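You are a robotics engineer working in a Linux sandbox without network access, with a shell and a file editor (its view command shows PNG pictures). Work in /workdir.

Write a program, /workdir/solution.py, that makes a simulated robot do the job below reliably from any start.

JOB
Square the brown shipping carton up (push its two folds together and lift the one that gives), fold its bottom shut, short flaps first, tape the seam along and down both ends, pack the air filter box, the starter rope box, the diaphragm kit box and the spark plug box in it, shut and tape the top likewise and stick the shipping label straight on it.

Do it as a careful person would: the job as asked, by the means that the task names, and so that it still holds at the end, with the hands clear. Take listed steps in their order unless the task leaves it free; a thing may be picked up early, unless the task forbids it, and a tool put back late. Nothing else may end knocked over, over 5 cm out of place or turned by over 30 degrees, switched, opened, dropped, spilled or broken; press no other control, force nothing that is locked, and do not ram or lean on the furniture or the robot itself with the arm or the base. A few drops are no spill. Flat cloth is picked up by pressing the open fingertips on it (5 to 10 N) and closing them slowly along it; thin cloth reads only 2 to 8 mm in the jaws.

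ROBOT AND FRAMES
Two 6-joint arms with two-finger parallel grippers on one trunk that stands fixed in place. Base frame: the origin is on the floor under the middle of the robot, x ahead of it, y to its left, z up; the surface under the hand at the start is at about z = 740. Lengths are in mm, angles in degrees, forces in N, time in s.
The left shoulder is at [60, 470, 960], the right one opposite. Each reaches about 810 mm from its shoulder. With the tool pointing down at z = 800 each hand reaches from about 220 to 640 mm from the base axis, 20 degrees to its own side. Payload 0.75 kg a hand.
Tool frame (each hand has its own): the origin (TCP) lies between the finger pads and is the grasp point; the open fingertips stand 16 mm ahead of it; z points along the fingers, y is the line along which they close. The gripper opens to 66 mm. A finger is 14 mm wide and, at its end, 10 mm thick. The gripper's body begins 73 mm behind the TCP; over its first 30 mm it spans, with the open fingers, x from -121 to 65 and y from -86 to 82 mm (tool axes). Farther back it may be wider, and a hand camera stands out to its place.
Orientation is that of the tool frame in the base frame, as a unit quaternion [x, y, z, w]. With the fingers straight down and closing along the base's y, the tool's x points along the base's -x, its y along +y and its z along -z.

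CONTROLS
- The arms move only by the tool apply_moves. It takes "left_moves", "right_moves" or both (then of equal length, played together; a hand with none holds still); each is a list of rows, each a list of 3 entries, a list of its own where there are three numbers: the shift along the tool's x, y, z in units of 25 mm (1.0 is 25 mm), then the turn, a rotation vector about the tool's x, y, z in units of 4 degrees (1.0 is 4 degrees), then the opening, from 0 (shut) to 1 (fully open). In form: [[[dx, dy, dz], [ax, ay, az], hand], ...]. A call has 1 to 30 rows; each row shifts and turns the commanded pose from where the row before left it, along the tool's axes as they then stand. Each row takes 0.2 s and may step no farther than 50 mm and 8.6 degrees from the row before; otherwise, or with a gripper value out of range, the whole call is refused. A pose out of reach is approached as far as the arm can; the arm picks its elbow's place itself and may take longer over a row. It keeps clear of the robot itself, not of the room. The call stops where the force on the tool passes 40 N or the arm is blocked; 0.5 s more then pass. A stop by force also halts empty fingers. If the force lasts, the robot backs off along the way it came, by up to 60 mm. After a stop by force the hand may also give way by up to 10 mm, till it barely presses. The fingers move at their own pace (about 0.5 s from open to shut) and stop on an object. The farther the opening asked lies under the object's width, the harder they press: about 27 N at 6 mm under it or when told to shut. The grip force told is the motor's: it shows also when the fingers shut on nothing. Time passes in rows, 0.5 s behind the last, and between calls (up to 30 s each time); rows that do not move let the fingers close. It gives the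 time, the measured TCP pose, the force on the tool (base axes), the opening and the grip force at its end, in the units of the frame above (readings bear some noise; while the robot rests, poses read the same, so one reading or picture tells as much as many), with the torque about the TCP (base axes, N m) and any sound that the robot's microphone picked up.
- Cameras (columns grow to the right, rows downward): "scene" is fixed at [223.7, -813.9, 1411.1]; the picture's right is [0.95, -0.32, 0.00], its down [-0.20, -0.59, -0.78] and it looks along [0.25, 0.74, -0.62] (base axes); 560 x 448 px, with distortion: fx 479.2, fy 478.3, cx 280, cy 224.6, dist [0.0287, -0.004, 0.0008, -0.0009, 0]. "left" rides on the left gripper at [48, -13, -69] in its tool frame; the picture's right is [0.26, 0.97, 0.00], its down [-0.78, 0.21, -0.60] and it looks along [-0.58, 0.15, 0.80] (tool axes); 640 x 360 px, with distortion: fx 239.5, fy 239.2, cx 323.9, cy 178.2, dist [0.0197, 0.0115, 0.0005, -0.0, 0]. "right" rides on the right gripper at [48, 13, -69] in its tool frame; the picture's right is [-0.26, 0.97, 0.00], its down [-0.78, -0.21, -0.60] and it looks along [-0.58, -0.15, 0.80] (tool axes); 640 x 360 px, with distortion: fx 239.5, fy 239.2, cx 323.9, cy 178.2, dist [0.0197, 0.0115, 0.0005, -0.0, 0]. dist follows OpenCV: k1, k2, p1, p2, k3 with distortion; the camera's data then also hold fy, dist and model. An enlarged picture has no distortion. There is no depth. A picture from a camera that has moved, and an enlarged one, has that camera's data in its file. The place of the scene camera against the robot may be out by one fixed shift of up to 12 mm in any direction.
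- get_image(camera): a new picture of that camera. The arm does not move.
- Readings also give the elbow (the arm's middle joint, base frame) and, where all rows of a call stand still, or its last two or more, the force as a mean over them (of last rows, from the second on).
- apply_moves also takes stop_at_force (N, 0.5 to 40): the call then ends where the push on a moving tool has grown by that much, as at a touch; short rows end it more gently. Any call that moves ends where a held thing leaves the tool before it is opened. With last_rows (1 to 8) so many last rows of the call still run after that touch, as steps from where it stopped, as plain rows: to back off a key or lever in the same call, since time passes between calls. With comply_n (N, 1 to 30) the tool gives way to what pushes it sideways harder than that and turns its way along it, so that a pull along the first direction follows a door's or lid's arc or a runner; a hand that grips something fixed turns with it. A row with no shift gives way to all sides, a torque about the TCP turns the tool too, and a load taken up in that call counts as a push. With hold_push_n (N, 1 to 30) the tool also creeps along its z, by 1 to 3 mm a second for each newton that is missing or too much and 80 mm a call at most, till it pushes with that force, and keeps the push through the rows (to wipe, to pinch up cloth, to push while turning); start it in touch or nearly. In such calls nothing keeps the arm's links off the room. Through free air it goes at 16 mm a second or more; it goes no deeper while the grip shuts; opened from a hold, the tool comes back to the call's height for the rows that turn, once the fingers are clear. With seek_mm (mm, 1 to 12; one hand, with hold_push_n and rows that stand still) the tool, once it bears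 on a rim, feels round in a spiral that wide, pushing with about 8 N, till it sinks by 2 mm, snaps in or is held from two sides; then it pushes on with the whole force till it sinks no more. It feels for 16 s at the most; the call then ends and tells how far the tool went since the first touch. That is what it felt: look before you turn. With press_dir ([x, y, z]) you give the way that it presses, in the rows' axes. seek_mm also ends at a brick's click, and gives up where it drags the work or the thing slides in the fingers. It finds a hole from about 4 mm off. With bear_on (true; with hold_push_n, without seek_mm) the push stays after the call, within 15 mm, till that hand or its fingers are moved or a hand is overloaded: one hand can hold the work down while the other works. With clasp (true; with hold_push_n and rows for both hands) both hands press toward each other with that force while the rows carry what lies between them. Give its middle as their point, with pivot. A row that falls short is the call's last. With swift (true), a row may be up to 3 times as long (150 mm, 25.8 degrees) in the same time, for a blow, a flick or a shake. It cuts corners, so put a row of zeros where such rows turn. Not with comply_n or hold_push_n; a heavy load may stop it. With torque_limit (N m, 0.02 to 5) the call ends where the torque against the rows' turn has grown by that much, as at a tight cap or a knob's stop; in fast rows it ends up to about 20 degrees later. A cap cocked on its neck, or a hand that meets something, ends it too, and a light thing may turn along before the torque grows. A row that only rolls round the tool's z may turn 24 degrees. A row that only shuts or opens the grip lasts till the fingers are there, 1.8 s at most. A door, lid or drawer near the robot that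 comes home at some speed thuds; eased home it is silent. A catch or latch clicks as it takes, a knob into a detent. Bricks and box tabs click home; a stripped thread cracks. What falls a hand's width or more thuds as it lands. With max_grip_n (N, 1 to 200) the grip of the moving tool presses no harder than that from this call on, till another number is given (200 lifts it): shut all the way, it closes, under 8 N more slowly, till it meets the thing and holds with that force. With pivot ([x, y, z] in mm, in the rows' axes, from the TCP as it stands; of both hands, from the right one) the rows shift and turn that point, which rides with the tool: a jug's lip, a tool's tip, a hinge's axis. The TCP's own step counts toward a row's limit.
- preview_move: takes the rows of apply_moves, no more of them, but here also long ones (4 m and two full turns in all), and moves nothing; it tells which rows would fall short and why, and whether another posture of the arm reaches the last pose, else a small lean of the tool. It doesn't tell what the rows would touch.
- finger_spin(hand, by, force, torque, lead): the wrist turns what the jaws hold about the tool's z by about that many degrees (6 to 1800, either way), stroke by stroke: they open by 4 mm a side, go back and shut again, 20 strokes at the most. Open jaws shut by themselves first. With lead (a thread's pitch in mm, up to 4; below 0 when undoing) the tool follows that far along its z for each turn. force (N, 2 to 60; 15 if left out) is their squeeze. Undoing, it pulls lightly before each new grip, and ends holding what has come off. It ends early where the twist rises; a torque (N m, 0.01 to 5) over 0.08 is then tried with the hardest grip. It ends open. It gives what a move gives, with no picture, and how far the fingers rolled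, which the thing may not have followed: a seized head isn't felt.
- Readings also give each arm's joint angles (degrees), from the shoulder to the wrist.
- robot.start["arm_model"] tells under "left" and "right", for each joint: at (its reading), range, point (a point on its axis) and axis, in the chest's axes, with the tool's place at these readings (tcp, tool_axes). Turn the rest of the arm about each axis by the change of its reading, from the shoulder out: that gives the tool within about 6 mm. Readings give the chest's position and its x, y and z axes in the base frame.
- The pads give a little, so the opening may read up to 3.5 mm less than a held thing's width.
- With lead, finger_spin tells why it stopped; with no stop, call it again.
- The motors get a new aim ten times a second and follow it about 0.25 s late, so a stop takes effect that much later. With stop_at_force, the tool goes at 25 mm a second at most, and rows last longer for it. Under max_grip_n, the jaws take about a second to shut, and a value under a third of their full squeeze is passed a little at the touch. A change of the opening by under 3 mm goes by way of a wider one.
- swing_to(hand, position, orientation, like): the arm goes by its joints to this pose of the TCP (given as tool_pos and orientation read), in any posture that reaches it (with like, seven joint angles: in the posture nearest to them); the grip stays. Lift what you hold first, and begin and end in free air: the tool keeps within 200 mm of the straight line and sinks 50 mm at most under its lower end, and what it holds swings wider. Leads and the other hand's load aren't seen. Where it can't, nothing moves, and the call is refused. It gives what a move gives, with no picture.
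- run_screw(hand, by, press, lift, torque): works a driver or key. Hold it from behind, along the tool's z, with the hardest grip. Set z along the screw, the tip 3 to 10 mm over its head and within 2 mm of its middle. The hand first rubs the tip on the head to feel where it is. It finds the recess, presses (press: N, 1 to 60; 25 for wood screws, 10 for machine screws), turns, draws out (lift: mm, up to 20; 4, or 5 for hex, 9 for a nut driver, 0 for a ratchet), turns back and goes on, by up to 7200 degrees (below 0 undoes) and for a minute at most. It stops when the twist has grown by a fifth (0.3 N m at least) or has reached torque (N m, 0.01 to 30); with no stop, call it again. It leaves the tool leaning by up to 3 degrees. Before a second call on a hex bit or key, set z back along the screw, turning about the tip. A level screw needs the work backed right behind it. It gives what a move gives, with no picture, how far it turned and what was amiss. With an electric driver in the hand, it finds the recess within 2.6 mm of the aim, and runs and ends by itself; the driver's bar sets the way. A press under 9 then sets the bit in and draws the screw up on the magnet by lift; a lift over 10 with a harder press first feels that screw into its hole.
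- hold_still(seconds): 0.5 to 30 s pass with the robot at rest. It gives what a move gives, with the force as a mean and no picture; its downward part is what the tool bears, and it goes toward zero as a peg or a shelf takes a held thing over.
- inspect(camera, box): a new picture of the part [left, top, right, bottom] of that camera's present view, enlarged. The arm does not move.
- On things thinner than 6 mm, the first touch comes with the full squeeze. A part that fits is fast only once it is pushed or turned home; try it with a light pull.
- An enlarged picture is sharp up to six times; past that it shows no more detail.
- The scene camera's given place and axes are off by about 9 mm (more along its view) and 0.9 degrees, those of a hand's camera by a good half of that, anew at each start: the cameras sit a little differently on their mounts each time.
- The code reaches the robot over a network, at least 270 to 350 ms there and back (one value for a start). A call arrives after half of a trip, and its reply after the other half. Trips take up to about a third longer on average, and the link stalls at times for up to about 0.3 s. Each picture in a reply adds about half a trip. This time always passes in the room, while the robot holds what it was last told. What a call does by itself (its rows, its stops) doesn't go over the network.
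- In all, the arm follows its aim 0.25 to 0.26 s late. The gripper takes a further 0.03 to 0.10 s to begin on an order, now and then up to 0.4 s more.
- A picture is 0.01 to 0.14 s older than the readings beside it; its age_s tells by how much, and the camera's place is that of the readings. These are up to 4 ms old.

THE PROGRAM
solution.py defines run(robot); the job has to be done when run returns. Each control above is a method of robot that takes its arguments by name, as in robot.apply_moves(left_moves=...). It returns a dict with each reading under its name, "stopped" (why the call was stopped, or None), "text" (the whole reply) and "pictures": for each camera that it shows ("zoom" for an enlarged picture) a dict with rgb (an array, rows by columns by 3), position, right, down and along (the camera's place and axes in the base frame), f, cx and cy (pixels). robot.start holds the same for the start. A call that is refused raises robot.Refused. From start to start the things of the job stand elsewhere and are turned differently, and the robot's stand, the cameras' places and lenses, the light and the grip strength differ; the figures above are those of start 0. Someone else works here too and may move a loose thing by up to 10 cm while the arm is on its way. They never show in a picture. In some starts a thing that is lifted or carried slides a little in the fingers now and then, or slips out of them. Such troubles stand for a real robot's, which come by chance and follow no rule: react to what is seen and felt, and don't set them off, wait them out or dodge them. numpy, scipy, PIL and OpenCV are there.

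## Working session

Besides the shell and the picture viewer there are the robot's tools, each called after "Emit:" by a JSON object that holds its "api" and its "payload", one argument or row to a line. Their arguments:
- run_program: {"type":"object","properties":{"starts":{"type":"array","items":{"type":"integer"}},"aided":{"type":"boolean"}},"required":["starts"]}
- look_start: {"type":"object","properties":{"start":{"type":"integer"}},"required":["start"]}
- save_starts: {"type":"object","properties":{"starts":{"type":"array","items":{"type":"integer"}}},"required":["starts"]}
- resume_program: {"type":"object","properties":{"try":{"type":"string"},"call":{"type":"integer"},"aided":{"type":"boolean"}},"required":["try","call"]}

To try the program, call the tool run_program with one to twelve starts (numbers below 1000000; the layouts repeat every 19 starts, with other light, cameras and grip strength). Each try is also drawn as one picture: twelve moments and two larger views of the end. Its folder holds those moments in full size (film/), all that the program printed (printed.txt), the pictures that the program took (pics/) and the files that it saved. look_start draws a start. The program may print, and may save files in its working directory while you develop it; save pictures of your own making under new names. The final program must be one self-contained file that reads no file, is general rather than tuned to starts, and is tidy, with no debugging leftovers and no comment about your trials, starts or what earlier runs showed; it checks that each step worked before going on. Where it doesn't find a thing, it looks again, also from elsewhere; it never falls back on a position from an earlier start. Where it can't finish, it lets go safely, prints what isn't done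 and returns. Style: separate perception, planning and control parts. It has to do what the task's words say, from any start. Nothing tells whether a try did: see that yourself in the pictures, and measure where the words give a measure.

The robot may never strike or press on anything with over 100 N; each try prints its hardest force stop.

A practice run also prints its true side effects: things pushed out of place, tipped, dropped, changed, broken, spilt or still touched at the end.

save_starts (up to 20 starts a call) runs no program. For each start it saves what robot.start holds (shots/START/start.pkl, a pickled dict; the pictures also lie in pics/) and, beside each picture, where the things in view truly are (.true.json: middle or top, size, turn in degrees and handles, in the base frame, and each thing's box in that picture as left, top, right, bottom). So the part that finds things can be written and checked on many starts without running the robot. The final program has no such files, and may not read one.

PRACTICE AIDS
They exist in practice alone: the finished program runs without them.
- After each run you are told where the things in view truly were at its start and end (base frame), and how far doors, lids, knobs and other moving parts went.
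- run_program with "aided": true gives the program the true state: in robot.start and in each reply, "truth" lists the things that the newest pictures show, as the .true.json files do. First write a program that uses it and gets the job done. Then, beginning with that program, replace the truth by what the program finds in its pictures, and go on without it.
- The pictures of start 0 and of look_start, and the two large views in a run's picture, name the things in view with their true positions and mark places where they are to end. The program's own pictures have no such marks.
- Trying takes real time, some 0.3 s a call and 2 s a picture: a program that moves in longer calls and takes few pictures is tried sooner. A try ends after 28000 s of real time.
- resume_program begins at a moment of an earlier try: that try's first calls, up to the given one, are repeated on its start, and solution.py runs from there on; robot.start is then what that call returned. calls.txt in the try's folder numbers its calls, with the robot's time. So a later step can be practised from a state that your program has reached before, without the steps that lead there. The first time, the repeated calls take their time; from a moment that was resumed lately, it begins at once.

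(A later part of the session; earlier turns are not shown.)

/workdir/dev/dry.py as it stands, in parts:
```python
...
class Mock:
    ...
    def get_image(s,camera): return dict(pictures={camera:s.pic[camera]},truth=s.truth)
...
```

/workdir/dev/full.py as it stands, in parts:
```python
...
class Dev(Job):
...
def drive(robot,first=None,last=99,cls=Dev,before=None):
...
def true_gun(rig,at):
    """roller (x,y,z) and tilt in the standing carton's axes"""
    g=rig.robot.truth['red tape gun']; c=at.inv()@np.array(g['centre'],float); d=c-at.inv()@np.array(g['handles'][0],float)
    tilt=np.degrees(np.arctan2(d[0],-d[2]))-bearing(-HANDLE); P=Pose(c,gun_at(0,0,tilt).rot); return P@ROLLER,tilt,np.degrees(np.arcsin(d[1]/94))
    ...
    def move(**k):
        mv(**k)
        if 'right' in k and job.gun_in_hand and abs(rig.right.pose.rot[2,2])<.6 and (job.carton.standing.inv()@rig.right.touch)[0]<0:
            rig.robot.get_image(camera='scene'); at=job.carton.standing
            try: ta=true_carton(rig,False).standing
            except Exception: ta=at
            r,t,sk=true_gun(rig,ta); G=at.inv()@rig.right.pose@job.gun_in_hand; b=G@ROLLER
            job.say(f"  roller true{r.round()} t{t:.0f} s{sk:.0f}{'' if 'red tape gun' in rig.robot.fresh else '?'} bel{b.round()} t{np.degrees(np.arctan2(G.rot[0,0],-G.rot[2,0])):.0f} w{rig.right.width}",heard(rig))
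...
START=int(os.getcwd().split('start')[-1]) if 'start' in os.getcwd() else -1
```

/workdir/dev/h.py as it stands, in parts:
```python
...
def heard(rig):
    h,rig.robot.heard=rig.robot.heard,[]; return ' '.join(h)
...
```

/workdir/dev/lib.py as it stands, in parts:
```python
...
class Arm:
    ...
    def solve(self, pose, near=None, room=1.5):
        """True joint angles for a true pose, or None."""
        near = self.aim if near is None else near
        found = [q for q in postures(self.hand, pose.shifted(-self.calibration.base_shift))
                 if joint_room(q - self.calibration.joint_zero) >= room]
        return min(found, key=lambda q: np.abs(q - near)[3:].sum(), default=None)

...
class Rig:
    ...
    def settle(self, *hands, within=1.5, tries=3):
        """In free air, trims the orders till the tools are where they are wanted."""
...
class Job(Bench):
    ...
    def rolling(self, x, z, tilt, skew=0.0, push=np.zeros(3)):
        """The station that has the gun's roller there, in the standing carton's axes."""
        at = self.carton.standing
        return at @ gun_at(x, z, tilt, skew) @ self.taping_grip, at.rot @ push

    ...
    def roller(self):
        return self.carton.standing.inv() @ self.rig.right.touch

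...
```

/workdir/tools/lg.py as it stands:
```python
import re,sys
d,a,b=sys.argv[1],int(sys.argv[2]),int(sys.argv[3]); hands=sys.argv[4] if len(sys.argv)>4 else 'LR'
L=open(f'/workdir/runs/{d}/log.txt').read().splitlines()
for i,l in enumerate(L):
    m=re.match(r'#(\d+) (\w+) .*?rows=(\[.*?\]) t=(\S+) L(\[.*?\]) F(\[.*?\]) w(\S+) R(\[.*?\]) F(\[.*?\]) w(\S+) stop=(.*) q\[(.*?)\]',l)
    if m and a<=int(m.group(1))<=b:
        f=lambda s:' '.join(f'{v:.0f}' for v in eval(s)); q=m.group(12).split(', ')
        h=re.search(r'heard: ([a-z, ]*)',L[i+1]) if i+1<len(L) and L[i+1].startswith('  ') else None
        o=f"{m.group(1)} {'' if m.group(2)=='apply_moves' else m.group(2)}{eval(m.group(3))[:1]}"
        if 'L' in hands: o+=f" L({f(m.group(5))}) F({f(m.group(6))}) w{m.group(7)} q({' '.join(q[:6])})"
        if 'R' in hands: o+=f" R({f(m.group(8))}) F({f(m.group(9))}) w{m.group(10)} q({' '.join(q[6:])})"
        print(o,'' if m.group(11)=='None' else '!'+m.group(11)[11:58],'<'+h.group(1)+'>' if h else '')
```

```bash
cd /workdir; for r in 077_start48 077_start66; do echo $r; grep -n "roller true\|gun_slip\|FAIL\|bare_str\|carry\|^\[[^]]*\] ==\|tape_seam" runs/$r/notes.txt | sed -n '/== 4/,$p' | sed 's/ Z\[.*err/ /; s/^[0-9]*://; s/ t[0-9]* c[0-9]*\]/]/' | cut -c1-150 | grep -v "gun_slip  [0-4]\."; done
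```

```text
077_start48
[165] == 4 shutting and taping the bottom
[190] carry 412.0 -28.0 -62.0 180 true K[412 -36 866] y-63  [1. 4. 1.] 0.7 
[190] bare_stretches  {'middle', 'right end', 'left end'}
[236]   roller true[-76.   7.  63.] t22 s1 bel[-74.   2.  64.] t23 w21.9 228:rip 229:rip 231:rip 232:rip, rip 235:rip, rip, rip
[238]   roller true[-18.   5. 124.] t22 s2 bel[-17.   1. 125.] t23 w21.9 
[241] gun_slip  5.97527076318406
[245] gun_slip  8.771311796252032
[251] tape_seam  true K[417 -39 866] y-65  [5. 4. 1.] 0.8 
[260] bare_stretches  {'left end'}
[260] carry 425 30 46 180.0 true K[417 -39 866] y-65  [1. 3. 1.] 0.5 
[260] carry 410 30 46 180.0 true K[417 -39 866] y-65  [1. 3. 1.] 0.5 
[260] carry 425 45 46 180.0 true K[417 -39 866] y-65  [1. 3. 1.] 0.5 
[260] carry 410 45 46 180.0 true K[417 -39 866] y-65  [1. 3. 1.] 0.5 
[260] carry 425 15 46 180.0 true K[417 -39 866] y-65  [1. 3. 1.] 0.5 
[260] carry 440 30 46 180.0 true K[417 -39 866] y-65  [1. 3. 1.] 0.5 
[260] carry 410 15 46 180.0 true K[417 -39 866] y-65  [1. 3. 1.] 0.5 
[260] carry 440 45 46 180.0 true K[417 -39 866] y-65  [1. 3. 1.] 0.5 
[260] carry 395 30 46 180.0 true K[417 -39 866] y-65  [1. 3. 1.] 0.5 
[260] carry 425 60 46 180.0 true K[417 -39 866] y-65  [1. 3. 1.] 0.5 
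[260] carry 395 45 46 180.0 true K[417 -39 866] y-65  [1. 3. 1.] 0.5 
[260] carry 410 60 46 180.0 true K[417 -39 866] y-65  [1. 3. 1.] 0.5 
[260] carry 425 30 -12 180.0 true K[417 -39 866] y-65  [1. 3. 1.] 0.5 
[260] carry 410 30 -12 180.0 true K[417 -39 866] y-65  [1. 3. 1.] 0.5 
[260] carry 425 45 -12 180.0 true K[417 -39 866] y-65  [1. 3. 1.] 0.5 
[260] carry 410 45 -12 180.0 true K[417 -39 866] y-65  [1. 3. 1.] 0.5 
[260] carry 425 15 -12 180.0 true K[417 -39 866] y-65  [1. 3. 1.] 0.5 
[260] carry 440 30 -12 180.0 true K[417 -39 866] y-65  [1. 3. 1.] 0.5 
[260] carry 410 15 -12 180.0 true K[417 -39 866] y-65  [1. 3. 1.] 0.5 
[260] carry 440 45 -12 180.0 true K[417 -39 866] y-65  [1. 3. 1.] 0.5 
[260] carry 395 30 -12 180.0 true K[417 -39 866] y-65  [1. 3. 1.] 0.5 
[260] carry 425 60 -12 180.0 true K[417 -39 866] y-65  [1. 3. 1.] 0.5 
[260] carry 395 45 -12 180.0 true K[417 -39 866] y-65  [1. 3. 1.] 0.5 
[260] carry 410 60 -12 180.0 true K[417 -39 866] y-65  [1. 3. 1.] 0.5 
[282] carry 425 30 -42 180.0 true K[423  26 866] y-41  [2. 2. 1.] 0.3 
[305] carry 425 30 46 180.0 true K[422  23 866] y46  [1. 3. 1.] -179.7 
[327] carry 412.0 -28.0 -62.0 180 true K[407 -33 866] y120  [1. 3. 1.] -179.4 
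[365] gun_slip  6.255805560987928
[371] tape_seam  true K[407 -34 866] y120  [2. 3. 1.] -179.1 
[383] bare_stretches  set()
[384] == 5 turning the carton upright
[410] carry 410 30 -90 -90 true K[410  29 818] y90  [1. 3. 0.] -179.6 
[427] carry 395 75 -90 0 true K[400  71 792] y87  [1. 3. 0.] -179.5 
[428] == 6 opening the top wide
[436] == 7 packing the air filter box
[459] == 8 packing the starter rope box
[479] == 9 packing the diaphragm kit box
[500] == 10 packing the spark plug box
[520] == 11 shutting and taping the top
[546] carry 420.0 -28.0 -62.0 0 true K[419 -31 792] y115  [1. 4. 0.] -179.5 
[546] bare_stretches  {'middle', 'right end', 'left end'}
[594]   roller true[-53.  -1. 149.] t-45 s-1 bel[-74.   0.  64.] t23 w21.9 586:rip 587:rip 589:rip 590:rip, rip 593:rip, rip, rip
[596]   roller true[-109.   -0.  206.] t-44 s-2 bel[-18.   1. 123.] t23 w21.9 
[605] gun_slip  18.570958591640427
[616] tape_seam  true K[422 -33 792] y114  [1. 3. 0.] -179.8 
[625] bare_stretches  {'left end'}
[625] carry 425 30 46 0.0 true K[422 -33 792] y114  [1. 3. 0.] -179.6 
[625] carry 410 30 46 0.0 true K[422 -33 792] y114  [1. 3. 0.] -179.6 
[625] carry 425 45 46 0.0 true K[422 -33 792] y114  [1. 3. 0.] -179.6 
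[625] carry 410 45 46 0.0 true K[422 -33 792] y114  [1. 3. 0.] -179.6 
[625] carry 425 15 46 0.0 true K[422 -33 792] y114  [1. 3. 0.] -179.6 
[625] carry 440 30 46 0.0 true K[422 -33 792] y114  [1. 3. 0.] -179.6 
[625] carry 410 15 46 0.0 true K[422 -33 792] y114  [1. 3. 0.] -179.6 
[625] carry 440 45 46 0.0 true K[422 -33 792] y114  [1. 3. 0.] -179.6 
[625] carry 395 30 46 0.0 true K[422 -33 792] y114  [1. 3. 0.] -179.6 
[625] carry 425 60 46 0.0 true K[422 -33 792] y114  [1. 3. 0.] -179.6 
[625] carry 395 45 46 0.0 true K[422 -33 792] y114  [1. 3. 0.] -179.6 
[625] carry 410 60 46 0.0 true K[422 -33 792] y114  [1. 3. 0.] -179.6 
[625] carry 425 30 -12 0.0 true K[422 -33 792] y114  [1. 3. 0.] -179.6 
[625] carry 410 30 -12 0.0 true K[422 -33 792] y114  [1. 3. 0.] -179.6 
[625] carry 425 45 -12 0.0 true K[422 -33 792] y114  [1. 3. 0.] -179.6 
[625] carry 410 45 -12 0.0 true K[422 -33 792] y114  [1. 3. 0.] -179.6 
[625] carry 425 15 -12 0.0 true K[422 -33 792] y114  [1. 3. 0.] -179.6 
[625] carry 440 30 -12 0.0 true K[422 -33 792] y114  [1. 3. 0.] -179.6 
[625] carry 410 15 -12 0.0 true K[422 -33 792] y114  [1. 3. 0.] -179.6 
[625] carry 440 45 -12 0.0 true K[422 -33 792] y114  [1. 3. 0.] -179.6 
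[625] carry 395 30 -12 0.0 true K[422 -33 792] y114  [1. 3. 0.] -179.6 
[625] carry 425 60 -12 0.0 true K[422 -33 792] y114  [1. 3. 0.] -179.6 
[625] carry 395 45 -12 0.0 true K[422 -33 792] y114  [1. 3. 0.] -179.6 
[625] carry 410 60 -12 0.0 true K[422 -33 792] y114  [1. 3. 0.] -179.6 
[647] carry 425 30 -42 0.0 true K[427  27 792] y135  [1. 4. 0.] -179.7 
[671] carry 425 30 46 0.0 true K[427  29 792] y-134  [1. 3. 0.] 0.5 
[695] carry 420.0 -28.0 -62.0 0 true K[423 -34 792] y-66  [1. 4. 0.] 0.4 
[740] tape_seam  true K[423 -33 792] y-66  [1. 3. 0.] 0.3 
[752] bare_stretches  set()
[753] == 12 sticking the label on
[778] carry 400 100 -90 0 true K[396  99 792] y-93  [-0.  3.  0.] 0.4 
[815] == 13 getting the hands clear
077_start66
[224] == 4 shutting and taping the bottom
[249] carry 412.0 -28.0 -62.0 180 true K[412 -30 866] y-63  [-0.  1.  1.] 0.5 
[249] bare_stretches  {'middle', 'right end', 'left end'}
[298]   roller true[-64.   6.  64.] t24 s-0 bel[-67.   4.  61.] t24 w21.7 290:rip 293:snap, rip 294:rip, rip 297:rip, rip, rip
[300]   roller true[-15.   5. 123.] t22 s1 bel[-14.   3. 122.] t23 w21.7 
[303] gun_slip  5.860630569587457
[313] tape_seam  true K[416 -33 866] y-65  [1. 1. 1.] 2.2 
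[322] bare_stretches  {'right end', 'left end'}
[330] bare_stretches  {'middle', 'right end', 'left end'}
[367]   roller true[-69.   3.  64.] t23 s3 bel[-72.   2.  64.] t23 w22.1 359:rip 360:rip 362:rip 363:rip 364:rip 366:rip, rip, rip
[369]   roller true[-17.   2. 122.] t22 s4 bel[-18.   2. 123.] t23 w22.1 
[372] gun_slip  6.179176920993122
[378] gun_slip  9.346450251421508
[384] tape_seam  true K[417 -33 866] y-65  [0. 1. 1.] 0.8 
[393] bare_stretches  {'left end'}
[393] carry 425 30 46 180.0 true K[417 -33 866] y-64  [-1.  1.  1.] -0.1 
[393] carry 410 30 46 180.0 true K[417 -33 866] y-64  [-1.  1.  1.] -0.1 
[393] carry 425 45 46 180.0 true K[417 -33 866] y-64  [-1.  1.  1.] -0.1 
[393] carry 410 45 46 180.0 true K[417 -33 866] y-64  [-1.  1.  1.] -0.1 
[393] carry 425 15 46 180.0 true K[417 -33 866] y-64  [-1.  1.  1.] -0.1 
[393] carry 440 30 46 180.0 true K[417 -33 866] y-64  [-1.  1.  1.] -0.1 
[393] carry 410 15 46 180.0 true K[417 -33 866] y-64  [-1.  1.  1.] -0.1 
[393] carry 440 45 46 180.0 true K[417 -33 866] y-64  [-1.  1.  1.] -0.1 
[393] carry 395 30 46 180.0 true K[417 -33 866] y-64  [-1.  1.  1.] -0.1 
[393] carry 425 60 46 180.0 true K[417 -33 866] y-64  [-1.  1.  1.] -0.1 
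[393] carry 395 45 46 180.0 true K[417 -33 866] y-64  [-1.  1.  1.] -0.1 
[393] carry 410 60 46 180.0 true K[417 -33 866] y-64  [-1.  1.  1.] -0.1 
[393] carry 425 30 -12 180.0 true K[417 -33 866] y-64  [-1.  1.  1.] -0.1 
[393] carry 410 30 -12 180.0 true K[417 -33 866] y-64  [-1.  1.  1.] -0.1 
[393] carry 425 45 -12 180.0 true K[417 -33 866] y-64  [-1.  1.  1.] -0.1 
[393] carry 410 45 -12 180.0 true K[417 -33 866] y-64  [-1.  1.  1.] -0.1 
[393] carry 425 15 -12 180.0 true K[417 -33 866] y-64  [-1.  1.  1.] -0.1 
[393] carry 440 30 -12 180.0 true K[417 -33 866] y-64  [-1.  1.  1.] -0.1 
[393] carry 410 15 -12 180.0 true K[417 -33 866] y-64  [-1.  1.  1.] -0.1 
[393] carry 440 45 -12 180.0 true K[417 -33 866] y-64  [-1.  1.  1.] -0.1 
[393] carry 395 30 -12 180.0 true K[417 -33 866] y-64  [-1.  1.  1.] -0.1 
[393] carry 425 60 -12 180.0 true K[417 -33 866] y-64  [-1.  1.  1.] -0.1 
[393] carry 395 45 -12 180.0 true K[417 -33 866] y-64  [-1.  1.  1.] -0.1 
[393] carry 410 60 -12 180.0 true K[417 -33 866] y-64  [-1.  1.  1.] -0.1 
[416] carry 425 30 -42 180.0 true K[425  29 866] y-42  [-1.  1.  1.] 0.3 
[438] carry 425 30 46 180.0 true K[424  25 866] y47  [-1.  1.  1.] -180.0 
[460] carry 412.0 -28.0 -62.0 180 true K[409 -30 866] y120  [-0.  1.  1.] -179.4 
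[481] FAIL in gun_slip the tape gun is not in the hand
[524] gun_slip  5.663546753881838
[535] gun_slip  12.253601016763854
[538] gun_slip  8.8950213039132
[544] tape_seam  true K[410 -30 866] y120  [0. 1. 1.] -179.2 
[556] bare_stretches  {'right end'}
[563] bare_stretches  {'middle', 'right end', 'left end'}
[600]   roller true[-55.  -7. 149.] t-45 s-1 bel[-74.   3.  61.] t23 w21.7 592:rip 593:rip 595:rip 596:rip, rip 599:rip, rip, rip
[602]   roller true[-110.   -7.  208.] t-44 s-1 bel[-21.   4. 123.] t23 w21.7 
[610] gun_slip  6.662666940301763
[616] tape_seam  true K[410 -30 866] y120  [1. 0. 1.] -179.4 
[628] bare_stretches  set()
[629] == 5 turning the carton upright
[654] carry 410 30 -90 -90 true K[414  30 818] y90  [-1.  1.  0.] -179.8 
[674] carry 395 75 -90 0 true K[396  76 792] y90  [-1.  0.  0.] -179.7 
[675] == 6 opening the top wide
[683] == 7 packing the air filter box
[705] == 8 packing the starter rope box
[725] == 9 packing the diaphragm kit box
[743] == 10 packing the spark plug box
[766] == 11 shutting and taping the top
[789] carry 420.0 -28.0 -62.0 0 true K[423 -29 792] y116  [-0.  1.  0.] -179.9 
[789] bare_stretches  {'middle', 'right end', 'left end'}
[835]   roller true[-57.  -6. 149.] t-45 s0 bel[-71.   1.  62.] t23 w21.9 827:rip 828:snap, rip, snap, rip 830:snap, rip 831:rip, rip 834:rip, rip, ri
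[837]   roller true[-112.   -5.  208.] t-44 s-1 bel[-18.   2. 124.] t22 w21.9 
[850] tape_seam  true K[426 -29 792] y115  [-0.  1.  0.] -179.8 
[859] bare_stretches  {'right end', 'left end'}
[874] bare_stretches  {'right end', 'left end'}
[899] gun_slip  6.819893034656466
[910]   roller true[-59.  -6. 150.] t-45 s2 bel[-71.   3.  62.] t23 w21.5 902:rip 903:snap, rip 905:snap, rip 906:rip, rip 909:rip, rip, rip
[912]   roller true[-114.   -4.  201.] t-43 s1 bel[-18.   3. 123.] t23 w21.5 
[915] gun_slip  13.300296176347244
[919] gun_slip  12.214332340976943
[925] tape_seam  true K[426 -29 792] y115  [0. 0. 0.] -180.0 
[934] bare_stretches  {'right end', 'left end'}
[949] bare_stretches  {'right end', 'left end'}
[973] gun_slip  5.415027358372757
[985]   roller true[-61.  -8. 151.] t-45 s2 bel[-69.   5.  62.] t23 w21.8 978:rip 980:snap, rip 981:rip, rip 984:rip, rip, rip
[987]   roller true[-114.   -7.  208.] t-44 s0 bel[-16.   5. 123.] t23 w21.8 
[994] gun_slip  5.748212264159177
[1000] tape_seam  true K[427 -28 792] y115  [-0.  0.  0.] -179.9 
[1009] bare_stretches  {'right end', 'left end'}
[1024] bare_stretches  {'right end', 'left end'}
[1062]   roller true[-59.  -8. 149.] t-45 s0 bel[-69.   2.  62.] t23 w21.7 1055:rip, snap, rip 1057:snap, rip 1058:rip, rip 1061:rip, rip, rip
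[1064]   roller true[-113.   -7.  209.] t-44 s-0 bel[-16.   2. 123.] t23 w21.7 
[1071] gun_slip  56.06731982557552
[1074] gun_slip  12.787547106792694
[1080] tape_seam  true K[427 -28 792] y115  [0. 1. 0.] 179.8 
[1089] bare_stretches  {'right end', 'left end'}
```

```bash
cd /workdir; for r in 077_start66 077_start48; do stat -c '%y %n' runs/$r/ck_s1.pkl runs/$r/ck_s5.pkl runs/$r/ck_s11.pkl runs/$r/notes.txt runs/$r/film.png | cut -c12-19,36-; tail -1 runs/$r/notes.txt | cut -c1-30; done; for p in "288 293" "357 362" "590 595" "825 830" "900 905" "976 980" "1053 1057"; do python3 tools/lg.py 077_start66 $p R; echo; done; python3 tools/lg.py 077_start66 514 523 R;  for p in "226 231" "584 589"; do python3 tools/lg.py 077_start48 $p R; echo; done
```

```text
03:49:18 runs/077_start66/ck_s1.pkl
04:18:02 runs/077_start66/ck_s5.pkl
04:24:47 runs/077_start66/ck_s11.pkl
04:44:22 runs/077_start66/notes.txt
00:00:00 runs/077_start66/film.png
[1093 t2439 c315] recover  no 
03:49:23 runs/077_start48/ck_s1.pkl
04:06:25 runs/077_start48/ck_s5.pkl
04:12:49 runs/077_start48/ck_s11.pkl
04:30:51 runs/077_start48/notes.txt
00:00:00 runs/077_start48/film.png
[818 t1965 c289] CK s14 call 8
288 [1] R(527 -267 1028) F(1 0 -0) w22.2 q(28 17 128 -169 69 18)  
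289 [1] R(527 -268 1025) F(0 1 -3) w22.2 q(27 17 128 -170 69 18)  
290 [5] R(516 -245 1026) F(1 -5 -7) w23.0 q(31 17 128 -166 69 18)  <rip>
291 [10] R(511 -236 1064) F(2 -4 -9) w24.0 q(33 11 127 -164 61 16)  
292 [18] R(490 -183 1112) F(-4 -3 -4) w21.7 q(40 6 122 -159 55 -10)  
293 [3] R(489 -182 1109) F(-2 -4 6) w21.7 q(41 7 122 -158 56 -11)  <snap, rip>

357 [1] R(524 -271 1028) F(0 0 -2) w22.0 q(27 17 129 -169 69 18)  
358 [1] R(524 -269 1025) F(2 0 -4) w22.0 q(27 17 129 -169 69 18)  
359 [5] R(513 -247 1025) F(-2 -6 -2) w22.9 q(31 17 129 -166 70 18)  <rip>
360 [10] R(509 -239 1065) F(3 -4 -10) w23.5 q(33 10 128 -163 61 14)  <rip>
361 [18] R(486 -183 1112) F(-5 -3 -3) w22.2 q(41 6 122 -157 55 -12)  
362 [3] R(485 -181 1110) F(-2 -3 8) w22.1 q(42 7 122 -155 56 -12)  <rip>

590 [1] R(526 -262 1026) F(-6 -2 -2) w21.9 q(28 17 128 -169 68 18)  
591 [1] R(528 -260 1026) F(-4 -2 -2) w21.9 q(28 18 127 -170 68 18)  
592 [5] R(518 -241 1022) F(2 -6 -2) w22.2 q(32 18 127 -166 69 17)  <rip>
593 [10] R(514 -233 1065) F(2 -4 -11) w23.5 q(33 11 126 -164 61 15)  <rip>
594 [18] R(488 -175 1114) F(0 -1 -9) w21.7 q(40 7 121 -161 54 -9)  
595 [3] R(487 -173 1109) F(-1 -4 7) w21.7 q(41 8 121 -159 56 -10)  <rip>

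825 [2] R(528 -267 954) F(-4 -2 -1) w21.7 q(28 31 127 -169 81 20)  
826 [1] R(529 -267 952) F(-3 -2 -0) w21.7 q(28 31 127 -169 81 20)  
827 [5] R(520 -248 953) F(-2 -7 -2) w22.1 q(31 31 127 -166 81 19)  <rip>
828 [9] R(515 -236 993) F(6 1 -10) w23.9 q(32 24 127 -166 74 20)  <snap, rip, snap, rip>
829 [18] R(491 -179 1037) F(-0 -0 -9) w21.9 q(42 18 124 -158 68 -7)  
830 [3] R(491 -178 1035) F(-3 -4 6) w21.9 q(42 19 124 -157 69 -8)  <snap, rip>

900 [2] R(528 -267 954) F(-3 -3 -0) w21.9 q(28 31 127 -169 81 20)  
901 [1] R(529 -267 953) F(-4 -2 -1) w21.9 q(28 31 127 -169 81 20)  
902 [5] R(519 -243 951) F(-2 -5 -1) w22.9 q(31 31 126 -167 81 20)  <rip>
903 [10] R(514 -232 992) F(6 -1 -10) w24.2 q(33 24 127 -165 74 19)  <snap, rip>
904 [18] R(492 -180 1040) F(1 -0 -8) w21.5 q(41 18 124 -158 68 -7)  
905 [3] R(493 -178 1034) F(-2 -4 7) w21.5 q(42 19 124 -158 69 -8)  <snap, rip>

976 [1] R(530 -267 952) F(1 0 -2) w21.7 q(27 31 127 -169 81 20)  
977 [5] R(520 -244 951) F(-2 -5 -2) w23.0 q(31 31 126 -166 81 20)  
978 [9] R(516 -234 993) F(6 0 -10) w24.0 q(33 24 127 -166 74 20)  <rip>
979 [18] R(493 -181 1037) F(-0 0 -8) w21.8 q(41 18 124 -158 68 -7)  
980 [3] R(494 -178 1035) F(-3 -4 7) w21.8 q(42 19 123 -157 69 -7)  <snap, rip>

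1053 [1] R(530 -267 952) F(4 1 -10) w21.8 q(28 31 127 -169 81 20)  
1054 [5] R(519 -242 954) F(-1 -6 -1) w22.8 q(32 31 126 -166 81 21)  
1055 [10] R(514 -232 994) F(6 -0 -10) w24.1 q(33 24 127 -165 74 19)  <rip, snap, rip>
1056 [18] R(492 -181 1039) F(-1 0 -8) w21.7 q(41 18 124 -158 68 -7)  
1057 [3] R(493 -179 1035) F(-3 -3 8) w21.7 q(42 19 123 -158 69 -8)  <snap, rip>

514 [1] R(416 -410 846) F(-2 0 1) w65.8 q(10 22 105 -1 67 -9)  
516 [5] R(401 -414 779) F(1 1 3) w65.8 q(10 28 111 -1 55 -9)  
517 [5] R(401 -415 778) F(1 1 4) w21.7 q(10 28 111 -1 55 -8)  
519 [3] R(399 -414 808) F(0 1 -8) w21.7 q(10 24 110 -1 60 -9)  
520 [4] R(399 -414 888) F(0 1 -8) w21.7 q(10 14 106 -1 73 -9)  
523 [25] R(533 -269 1051) F(4 2 -9) w21.7 q(26 14 127 -171 63 19)  
226 [2] R(509 -251 1031) F(0 1 -1) w21.9 q(30 17 130 -169 72 18)  
227 [1] R(510 -250 1029) F(-4 -2 -1) w21.9 q(30 17 130 -169 71 18)  
228 [5] R(505 -232 1031) F(-1 -8 -3) w21.9 q(33 17 129 -166 71 17)  <rip >
229 [9] R(501 -228 1071) F(2 -4 -10) w22.6 q(34 10 128 -164 63 14)  <rip >
230 [17] R(475 -167 1121) F(-4 -3 -3) w21.7 q(43 6 122 -159 56 -11)  
231 [3] R(474 -163 1115) F(-2 -4 6) w21.8 q(44 7 122 -158 58 -12)  <rip >

584 [1] R(512 -247 952) F(-3 -1 -3) w21.6 q(30 31 128 -169 83 21)  
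585 [1] R(511 -244 952) F(-2 0 -3) w21.6 q(30 31 128 -170 83 21)  
586 [5] R(503 -229 954) F(0 -8 -1) w22.1 q(34 31 128 -167 83 20)  <rip >
587 [9] R(502 -226 993) F(7 -4 -11) w22.6 q(34 24 129 -166 77 18)  <rip >
588 [17] R(473 -162 1042) F(1 0 -8) w21.9 q(44 17 125 -161 70 -6)  
589 [3] R(473 -158 1039) F(-1 -2 8) w22.0 q(44 19 124 -160 71 -6)  <rip >
```

```bash
cd /workdir; for r in 075_start54 075_start74 075_start66 075_start57; do stat -c '%y %n' runs/$r/ck_s1.pkl runs/$r/ck_s4.pkl runs/$r/ck_s5.pkl runs/$r/ck_s11.pkl runs/$r/ck_s12.pkl runs/$r/notes.txt 2>/dev/null| cut -c12-19,36-; done; cat > solution.py <<'E'
import sys; sys.path.insert(0,'/workdir/dev')
from full import *
class Stop(BaseException): pass
class X_(Dev):
    def tape_right_end(s,skew):
        rig=s.rig; at=s.carton.standing
        V=[(-25,6,6),(-25,4,2.5),(-33,6,6),(-33,4,2.5),(-25,3,1),(-18,4,2.5),(-40,4,2.5),(-25,4,2.5)]
        if START==57: V=[(-25,4,2.5),(-33,4,2.5),(-25,3,1),(-40,4,3.5),(-33,6,6),(-25,6,6),(-18,4,2.5),(-33,3,1)]
        for tilt,f1,f2 in V:
            try:
                sk=next(k for k in range(0,-25,-2) if all(rig.right.solve(s.rolling(x,z,tilt,k)[0],TAPING_START,3) is not None for x,z in((ROLLER_SIDE+18,-40),(ROLLER_SIDE-5,-40),(ROLLER_SIDE-5,50))))
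                key=functools.partial(s.rolling,tilt=tilt,skew=sk); low=-40
                rig.move(right=[key(ROLLER_SIDE+18,low)]); rig.settle('right'); w=rig.right.width; heard(rig)
                rig.move(right=[key(ROLLER_SIDE,low),key(ROLLER_SIDE,low,push=-f1*X)],step=5)
                o=[f'x{s.roller[0]-ROLLER_SIDE:.0f} p{rig.right.width-w:.1f}',heard(rig).split(':')[-1],'|']
                wall=s.roller[0]+8*max(rig.right.width-w-PRY,0); z0=low
                for z in (-12,16,44):
                    rig.move(right=[key(wall,z0,push=-f2*X),key(wall,z,push=-f2*X)],step=6); z0=z
                    o+=[f'x{s.roller[0]-ROLLER_SIDE:.0f} p{rig.right.width-w:.1f}',heard(rig).split(':')[-1],'|']
                rig.robot.get_image(camera='scene'); r,t,k=true_gun(rig,at)
                print(tilt,sk,f1,f2,f'w{w}',*o,f'true{r.round()} t{t:.0f} s{k:.0f}')
                rig.move(right=[key(ROLLER_SIDE+18,44)])
            except (Failure,StopIteration) as e: print(tilt,'fail',e)
        raise Stop
def run(robot):
    try: drive(robot,cls=X_)
    except Stop: pass
E
```

```text
01:50:10 runs/075_start54/ck_s1.pkl
01:55:26 runs/075_start54/ck_s4.pkl
02:02:58 runs/075_start54/ck_s5.pkl
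02:09:19 runs/075_start54/ck_s11.pkl
02:14:50 runs/075_start54/ck_s12.pkl
02:17:31 runs/075_start54/notes.txt
01:50:06 runs/075_start74/ck_s1.pkl
01:57:04 runs/075_start74/ck_s4.pkl
02:03:04 runs/075_start74/ck_s5.pkl
02:08:42 runs/075_start74/ck_s11.pkl
02:16:56 runs/075_start74/ck_s12.pkl
02:19:37 runs/075_start74/notes.txt
01:50:11 runs/075_start66/ck_s1.pkl
01:57:05 runs/075_start66/ck_s4.pkl
02:13:15 runs/075_start66/notes.txt
01:50:05 runs/075_start57/ck_s1.pkl
01:53:54 runs/075_start57/notes.txt
```

Emit:
{"api": "run_program", "payload": {
  "starts": [76,57],
  "aided": true
}}

```text
start 76: the program ran to its end; ended at 647 s after 305 calls; force stops 0; side effects: parcel back bottom is still touched; parcel front bottom is still touched; parcel gun is still touched; picture: runs/078_start76/film.png
truly, at the start (base frame, mm): brown shipping carton middle [392.0, -119.0, 742.0], turned -68.0 degrees; air filter box middle [629.0, -78.0, 757.0], turned -34.0 degrees; brown shipping carton inside top [350.0, -136.0, 818.0], turned -68.0 degrees; starter rope box middle [482.0, 85.0, 755.0], turned -110.0 degrees; diaphragm kit box middle [554.0, 179.0, 751.0], turned -163.0 degrees; spark plug box middle [322.0, 76.0, 753.0], turned 12.0 degrees; shipping label middle [681.0, -361.0, 815.0], turned -113.0 degrees; brown shipping carton back bottom flap middle [366.0, -291.0, 751.0], turned to 0.0 degrees (shut 90.0, open 0.0); brown shipping carton back wall middle [448.0, -258.0, 751.0], turned to 178.0 degrees (shut 90.0, open 0.0); brown shipping carton front bottom flap middle [309.0, -152.0, 742.0], turned to 0.0 degrees (shut 90.0, open 0.0); brown shipping carton right bottom flap middle [382.0, -322.0, 744.0], turned to -0.0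 degrees (shut 90.0, open 0.0); brown shipping carton left bottom flap middle [300.0, -118.0, 748.0], turned to 0.0 degrees (shut 90.0, open 0.0); brown shipping carton right wall middle [461.0, -291.0, 744.0], turned to 2.0 degrees (shut 90.0, open 0.0); brown shipping carton left wall middle [378.0, -87.0, 748.0], turned to 2.0 degrees (shut 90.0, open 0.0); brown shipping carton back top flap middle [530.0, -225.0, 751.0], turned to 0.0 degrees (shut 90.0, open 0.0); brown shipping carton front top flap middle [474.0, -86.0, 742.0], turned to 0.0 degrees (shut 90.0, open 0.0)
truly, at the end (base frame, mm): brown shipping carton middle [344.0, -62.0, 866.0], turned -65.0 degrees; air filter box middle [602.0, 287.0, 757.0], turned 90.0 degrees; brown shipping carton inside top [413.0, -30.0, 911.0], turned -65.0 degrees; starter rope box middle [415.0, 310.0, 755.0], turned -90.0 degrees; diaphragm kit box middle [508.0, 299.0, 751.0], turned 180.0 degrees; spark plug box middle [316.0, 288.0, 753.0], turned 0.0 degrees; shipping label middle [681.0, -361.0, 815.0], turned -113.0 degrees; brown shipping carton left bottom flap middle [382.0, 33.0, 913.0], turned to 90.0 degrees (shut 90.0, open 0.0); brown shipping carton front bottom flap middle [378.0, -46.0, 917.0], turned to 90.3 degrees (shut 90.0, open 0.0); brown shipping carton back bottom flap middle [451.0, -20.0, 917.0], turned to 90.3 degrees (shut 90.0, open 0.0); red tape gun middle [530.0, -241.0, 1030.0], turned 114.0 degrees; brown shipping carton back wall middle [486.0, -3.0, 866.0], turned to 92.4 degrees (shut 90.0, open 0.0); brown shipping carton right bottom flap middle [447.0, -99.0, 913.0], turned to 90.0 degrees (shut 90.0, open 0.0); brown shipping carton right wall middle [462.0, -134.0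, 866.0], turned to 87.6 degrees (shut 90.0, open 0.0); brown shipping carton front top flap middle [347.0, -61.0, 778.0], turned to 5.3 degrees (shut 90.0, open 0.0); brown shipping carton back top flap middle [486.0, -3.0, 778.0], turned to -0.2 degrees (shut 90.0, open 0.0)
truly, parts that move: brown shipping carton back bottom flap turns from 90 (shut) to 0 (open) degrees: 0 at the start, -1.5 to 90.3 on the way, 90.3 at the end; brown shipping carton back wall turns from 90 (shut) to 0 (open) degrees: 178 at the start, 45 to 178 on the way, 92.4 at the end; brown shipping carton front bottom flap turns from 90 (shut) to 0 (open) degrees: 0 at the start, -1.5 to 90.6 on the way, 90.3 at the end; brown shipping carton right bottom flap turns from 90 (shut) to 0 (open) degrees: -0 at the start, -0 to 94.3 on the way, 90 at the end; brown shipping carton left bottom flap turns from 90 (shut) to 0 (open) degrees: 0 at the start, 0 to 110.5 on the way, 90 at the end; brown shipping carton right wall turns from 90 (shut) to 0 (open) degrees: 2 at the start, 2 to 135 on the way, 87.6 at the end; brown shipping carton left wall turns from 90 (shut) to 0 (open) degrees: 2 at the start, 2 to 135 on the way, 87.5 at the end; brown shipping carton back top flap turns from 90 (shut) to 0 (open) degrees: 0 at the start, -1.2 to 0 on the way, -0.2 at the end
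Mishap: the tape gun has slid in the fingers.
-25 fail the right hand cannot reach along its way to [ 524. -258.  976.]
-25 fail the right hand cannot reach along its way to [ 524. -258.  976.]
-33 fail the right hand cannot reach along its way to [ 533. -275.  960.]
-33 fail the right hand cannot reach along its way to [ 533. -275.  960.]
-25 fail the right hand cannot reach along its way to [ 524. -258.  976.]
-18 0 4 2.5 w22.0 x-2 p0.0  | x-3 p0.0  | x-3 p0.0  | x-3 p0.0  | true[126.   7.  44.] t-18 s1
-40 fail the right hand cannot reach along its way to [ 540. -289.  943.]
-25 fail the right hand cannot reach along its way to [ 524. -258.  976.]

start 57: the program ran to its end; ended at 783 s after 353 calls; force stops 0; side effects: parcel back bottom is still touched; parcel front bottom is still touched; parcel gun is still touched; picture: runs/078_start57/film.png
truly, at the start (base frame, mm): brown shipping carton middle [392.0, -119.0, 742.0], turned -68.0 degrees; air filter box middle [629.0, -78.0, 757.0], turned -34.0 degrees; brown shipping carton inside top [350.0, -136.0, 818.0], turned -68.0 degrees; starter rope box middle [482.0, 85.0, 755.0], turned -110.0 degrees; diaphragm kit box middle [554.0, 179.0, 751.0], turned -163.0 degrees; spark plug box middle [322.0, 76.0, 753.0], turned 12.0 degrees; shipping label middle [681.0, -361.0, 815.0], turned -113.0 degrees; brown shipping carton back wall middle [448.0, -258.0, 751.0], turned to 178.0 degrees (shut 90.0, open 0.0); brown shipping carton back bottom flap middle [365.0, -292.0, 751.0], turned to 0.0 degrees (shut 90.0, open 0.0); brown shipping carton left wall middle [378.0, -87.0, 748.0], turned to 2.0 degrees (shut 90.0, open 0.0); brown shipping carton left top flap middle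 [457.0, -55.0, 748.0], turned to 0.0 degrees (shut 90.0, open 0.0); brown shipping carton back top flap middle [530.0, -225.0, 751.0], turned to 0.0 degrees (shut 90.0, open 0.0); brown shipping carton left bottom flap middle [300.0, -119.0, 748.0], turned to 0.0 degrees (shut 90.0, open 0.0); brown shipping carton front top flap middle [474.0, -86.0, 742.0], turned to 0.0 degrees (shut 90.0, open 0.0); red tape gun middle [493.0, -553.0, 769.0], turned -6.0 degrees; brown shipping carton front bottom flap middle [309.0, -153.0, 742.0], turned to 0.0 degrees (shut 90.0, open 0.0)
truly, at the end (base frame, mm): brown shipping carton middle [334.0, -57.0, 866.0], turned -73.0 degrees; air filter box middle [507.0, 221.0, 757.0], turned 45.0 degrees; starter rope box middle [594.0, 279.0, 755.0], turned 45.0 degrees; diaphragm kit box middle [427.0, 299.0, 751.0], turned 179.0 degrees; spark plug box middle [316.0, 289.0, 753.0], turned 0.0 degrees; shipping label middle [681.0, -361.0, 815.0], turned -113.0 degrees; brown shipping carton left bottom flap middle [386.0, 32.0, 913.0], turned to 90.0 degrees (shut 90.0, open 0.0); brown shipping carton front bottom flap middle [371.0, -46.0, 917.0], turned to 90.3 degrees (shut 90.0, open 0.0); brown shipping carton back bottom flap middle [447.0, -31.0, 917.0], turned to 90.3 degrees (shut 90.0, open 0.0); red tape gun middle [489.0, -286.0, 992.0], turned 101.0 degrees; brown shipping carton left wall middle [377.0, 69.0, 866.0], turned to 87.4 degrees (shut 90.0, open 0.0); brown shipping carton back wall middle [483.0, -20.0, 866.0], turned to 92.6 degrees (shut 90.0, open 0.0); brown shipping carton right bottom flap middle [431.0, -109.0, 913.0], turned to 90.0 degrees (shut 90.0, open 0.0); brown shipping carton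 right wall middle [441.0, -146.0, 866.0], turned to 87.4 degrees (shut 90.0, open 0.0); brown shipping carton left top flap middle [377.0, 69.0, 781.0], turned to -0.0 degrees (shut 90.0, open 0.0); brown shipping carton front top flap middle [337.0, -56.0, 778.0], turned to 4.2 degrees (shut 90.0, open 0.0)
truly, parts that move: brown shipping carton back wall turns from 90 (shut) to 0 (open) degrees: 178 at the start, 45 to 178 on the way, 92.6 at the end; brown shipping carton back bottom flap turns from 90 (shut) to 0 (open) degrees: 0 at the start, -1.5 to 90.3 on the way, 90.3 at the end; brown shipping carton left wall turns from 90 (shut) to 0 (open) degrees: 2 at the start, 2 to 135 on the way, 87.4 at the end; brown shipping carton left top flap turns from 90 (shut) to 0 (open) degrees: 0 at the start, 0 to 0 on the way, -0 at the end; brown shipping carton back top flap turns from 90 (shut) to 0 (open) degrees: 0 at the start, -1.5 to 0.4 on the way, -1.1 at the end; brown shipping carton left bottom flap turns from 90 (shut) to 0 (open) degrees: 0 at the start, 0 to 110.5 on the way, 90 at the end; brown shipping carton front top flap turns from 90 (shut) to 0 (open) degrees: 0 at the start, 0 to 6.1 on the way, 4.2 at the end; brown shipping carton front bottom flap turns from 90 (shut) to 0 (open) degrees: 0 at the start, -1.5 to 90.5 on the way, 90.3 at the end
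Mishap: the spark plug box was missed.
-25 0 4 2.5 w21.8 x-2 p0.3  | x-3 p0.3  | x-2 p0.3  | x-2 p0.3  | true[125.   8.  41.] t-25 s6
-33 0 4 2.5 w21.9 x-2 p0.0  | x-3 p0.1  | x-3 p0.1  | x-3 p0.1  | true[125.   8.  39.] t-33 s5
-25 0 3 1 w22.1 x-1 p0.0  | x-1 p0.0  | x-1 p0.0  | x-1 p0.0  | true[124.   8.  43.] t-25 s5
-40 0 4 3.5 w22.1 x-2 p-0.4  | x-6 p0.2  | x-6 p0.2  | x-6 p0.5  | true[125.   8.  37.] t-38 s5
-33 0 6 6 w21.8 x-10 p1.1  | x-20 p2.5  | x-21 p2.5  | x-22 p2.5  | true[125.   7.  26.] t-27 s5
-25 0 6 6 w22.0 x-13 p1.2  | x-24 p2.3  | x-24 p2.4  | x-24 p2.4  | true[124.   7.  27.] t-19 s4
-18 0 4 2.5 w21.9 x-2 p0.0  | x-3 p0.0  | x-3 p0.0  | x-3 p0.0  | true[126.   7.  32.] t-17 s3
-33 0 3 1 w21.7 x2 p0.1  | x2 p0.1  | x2 p0.1  | x2 p0.1  | true[124.   8.  35.] t-33 s3
```

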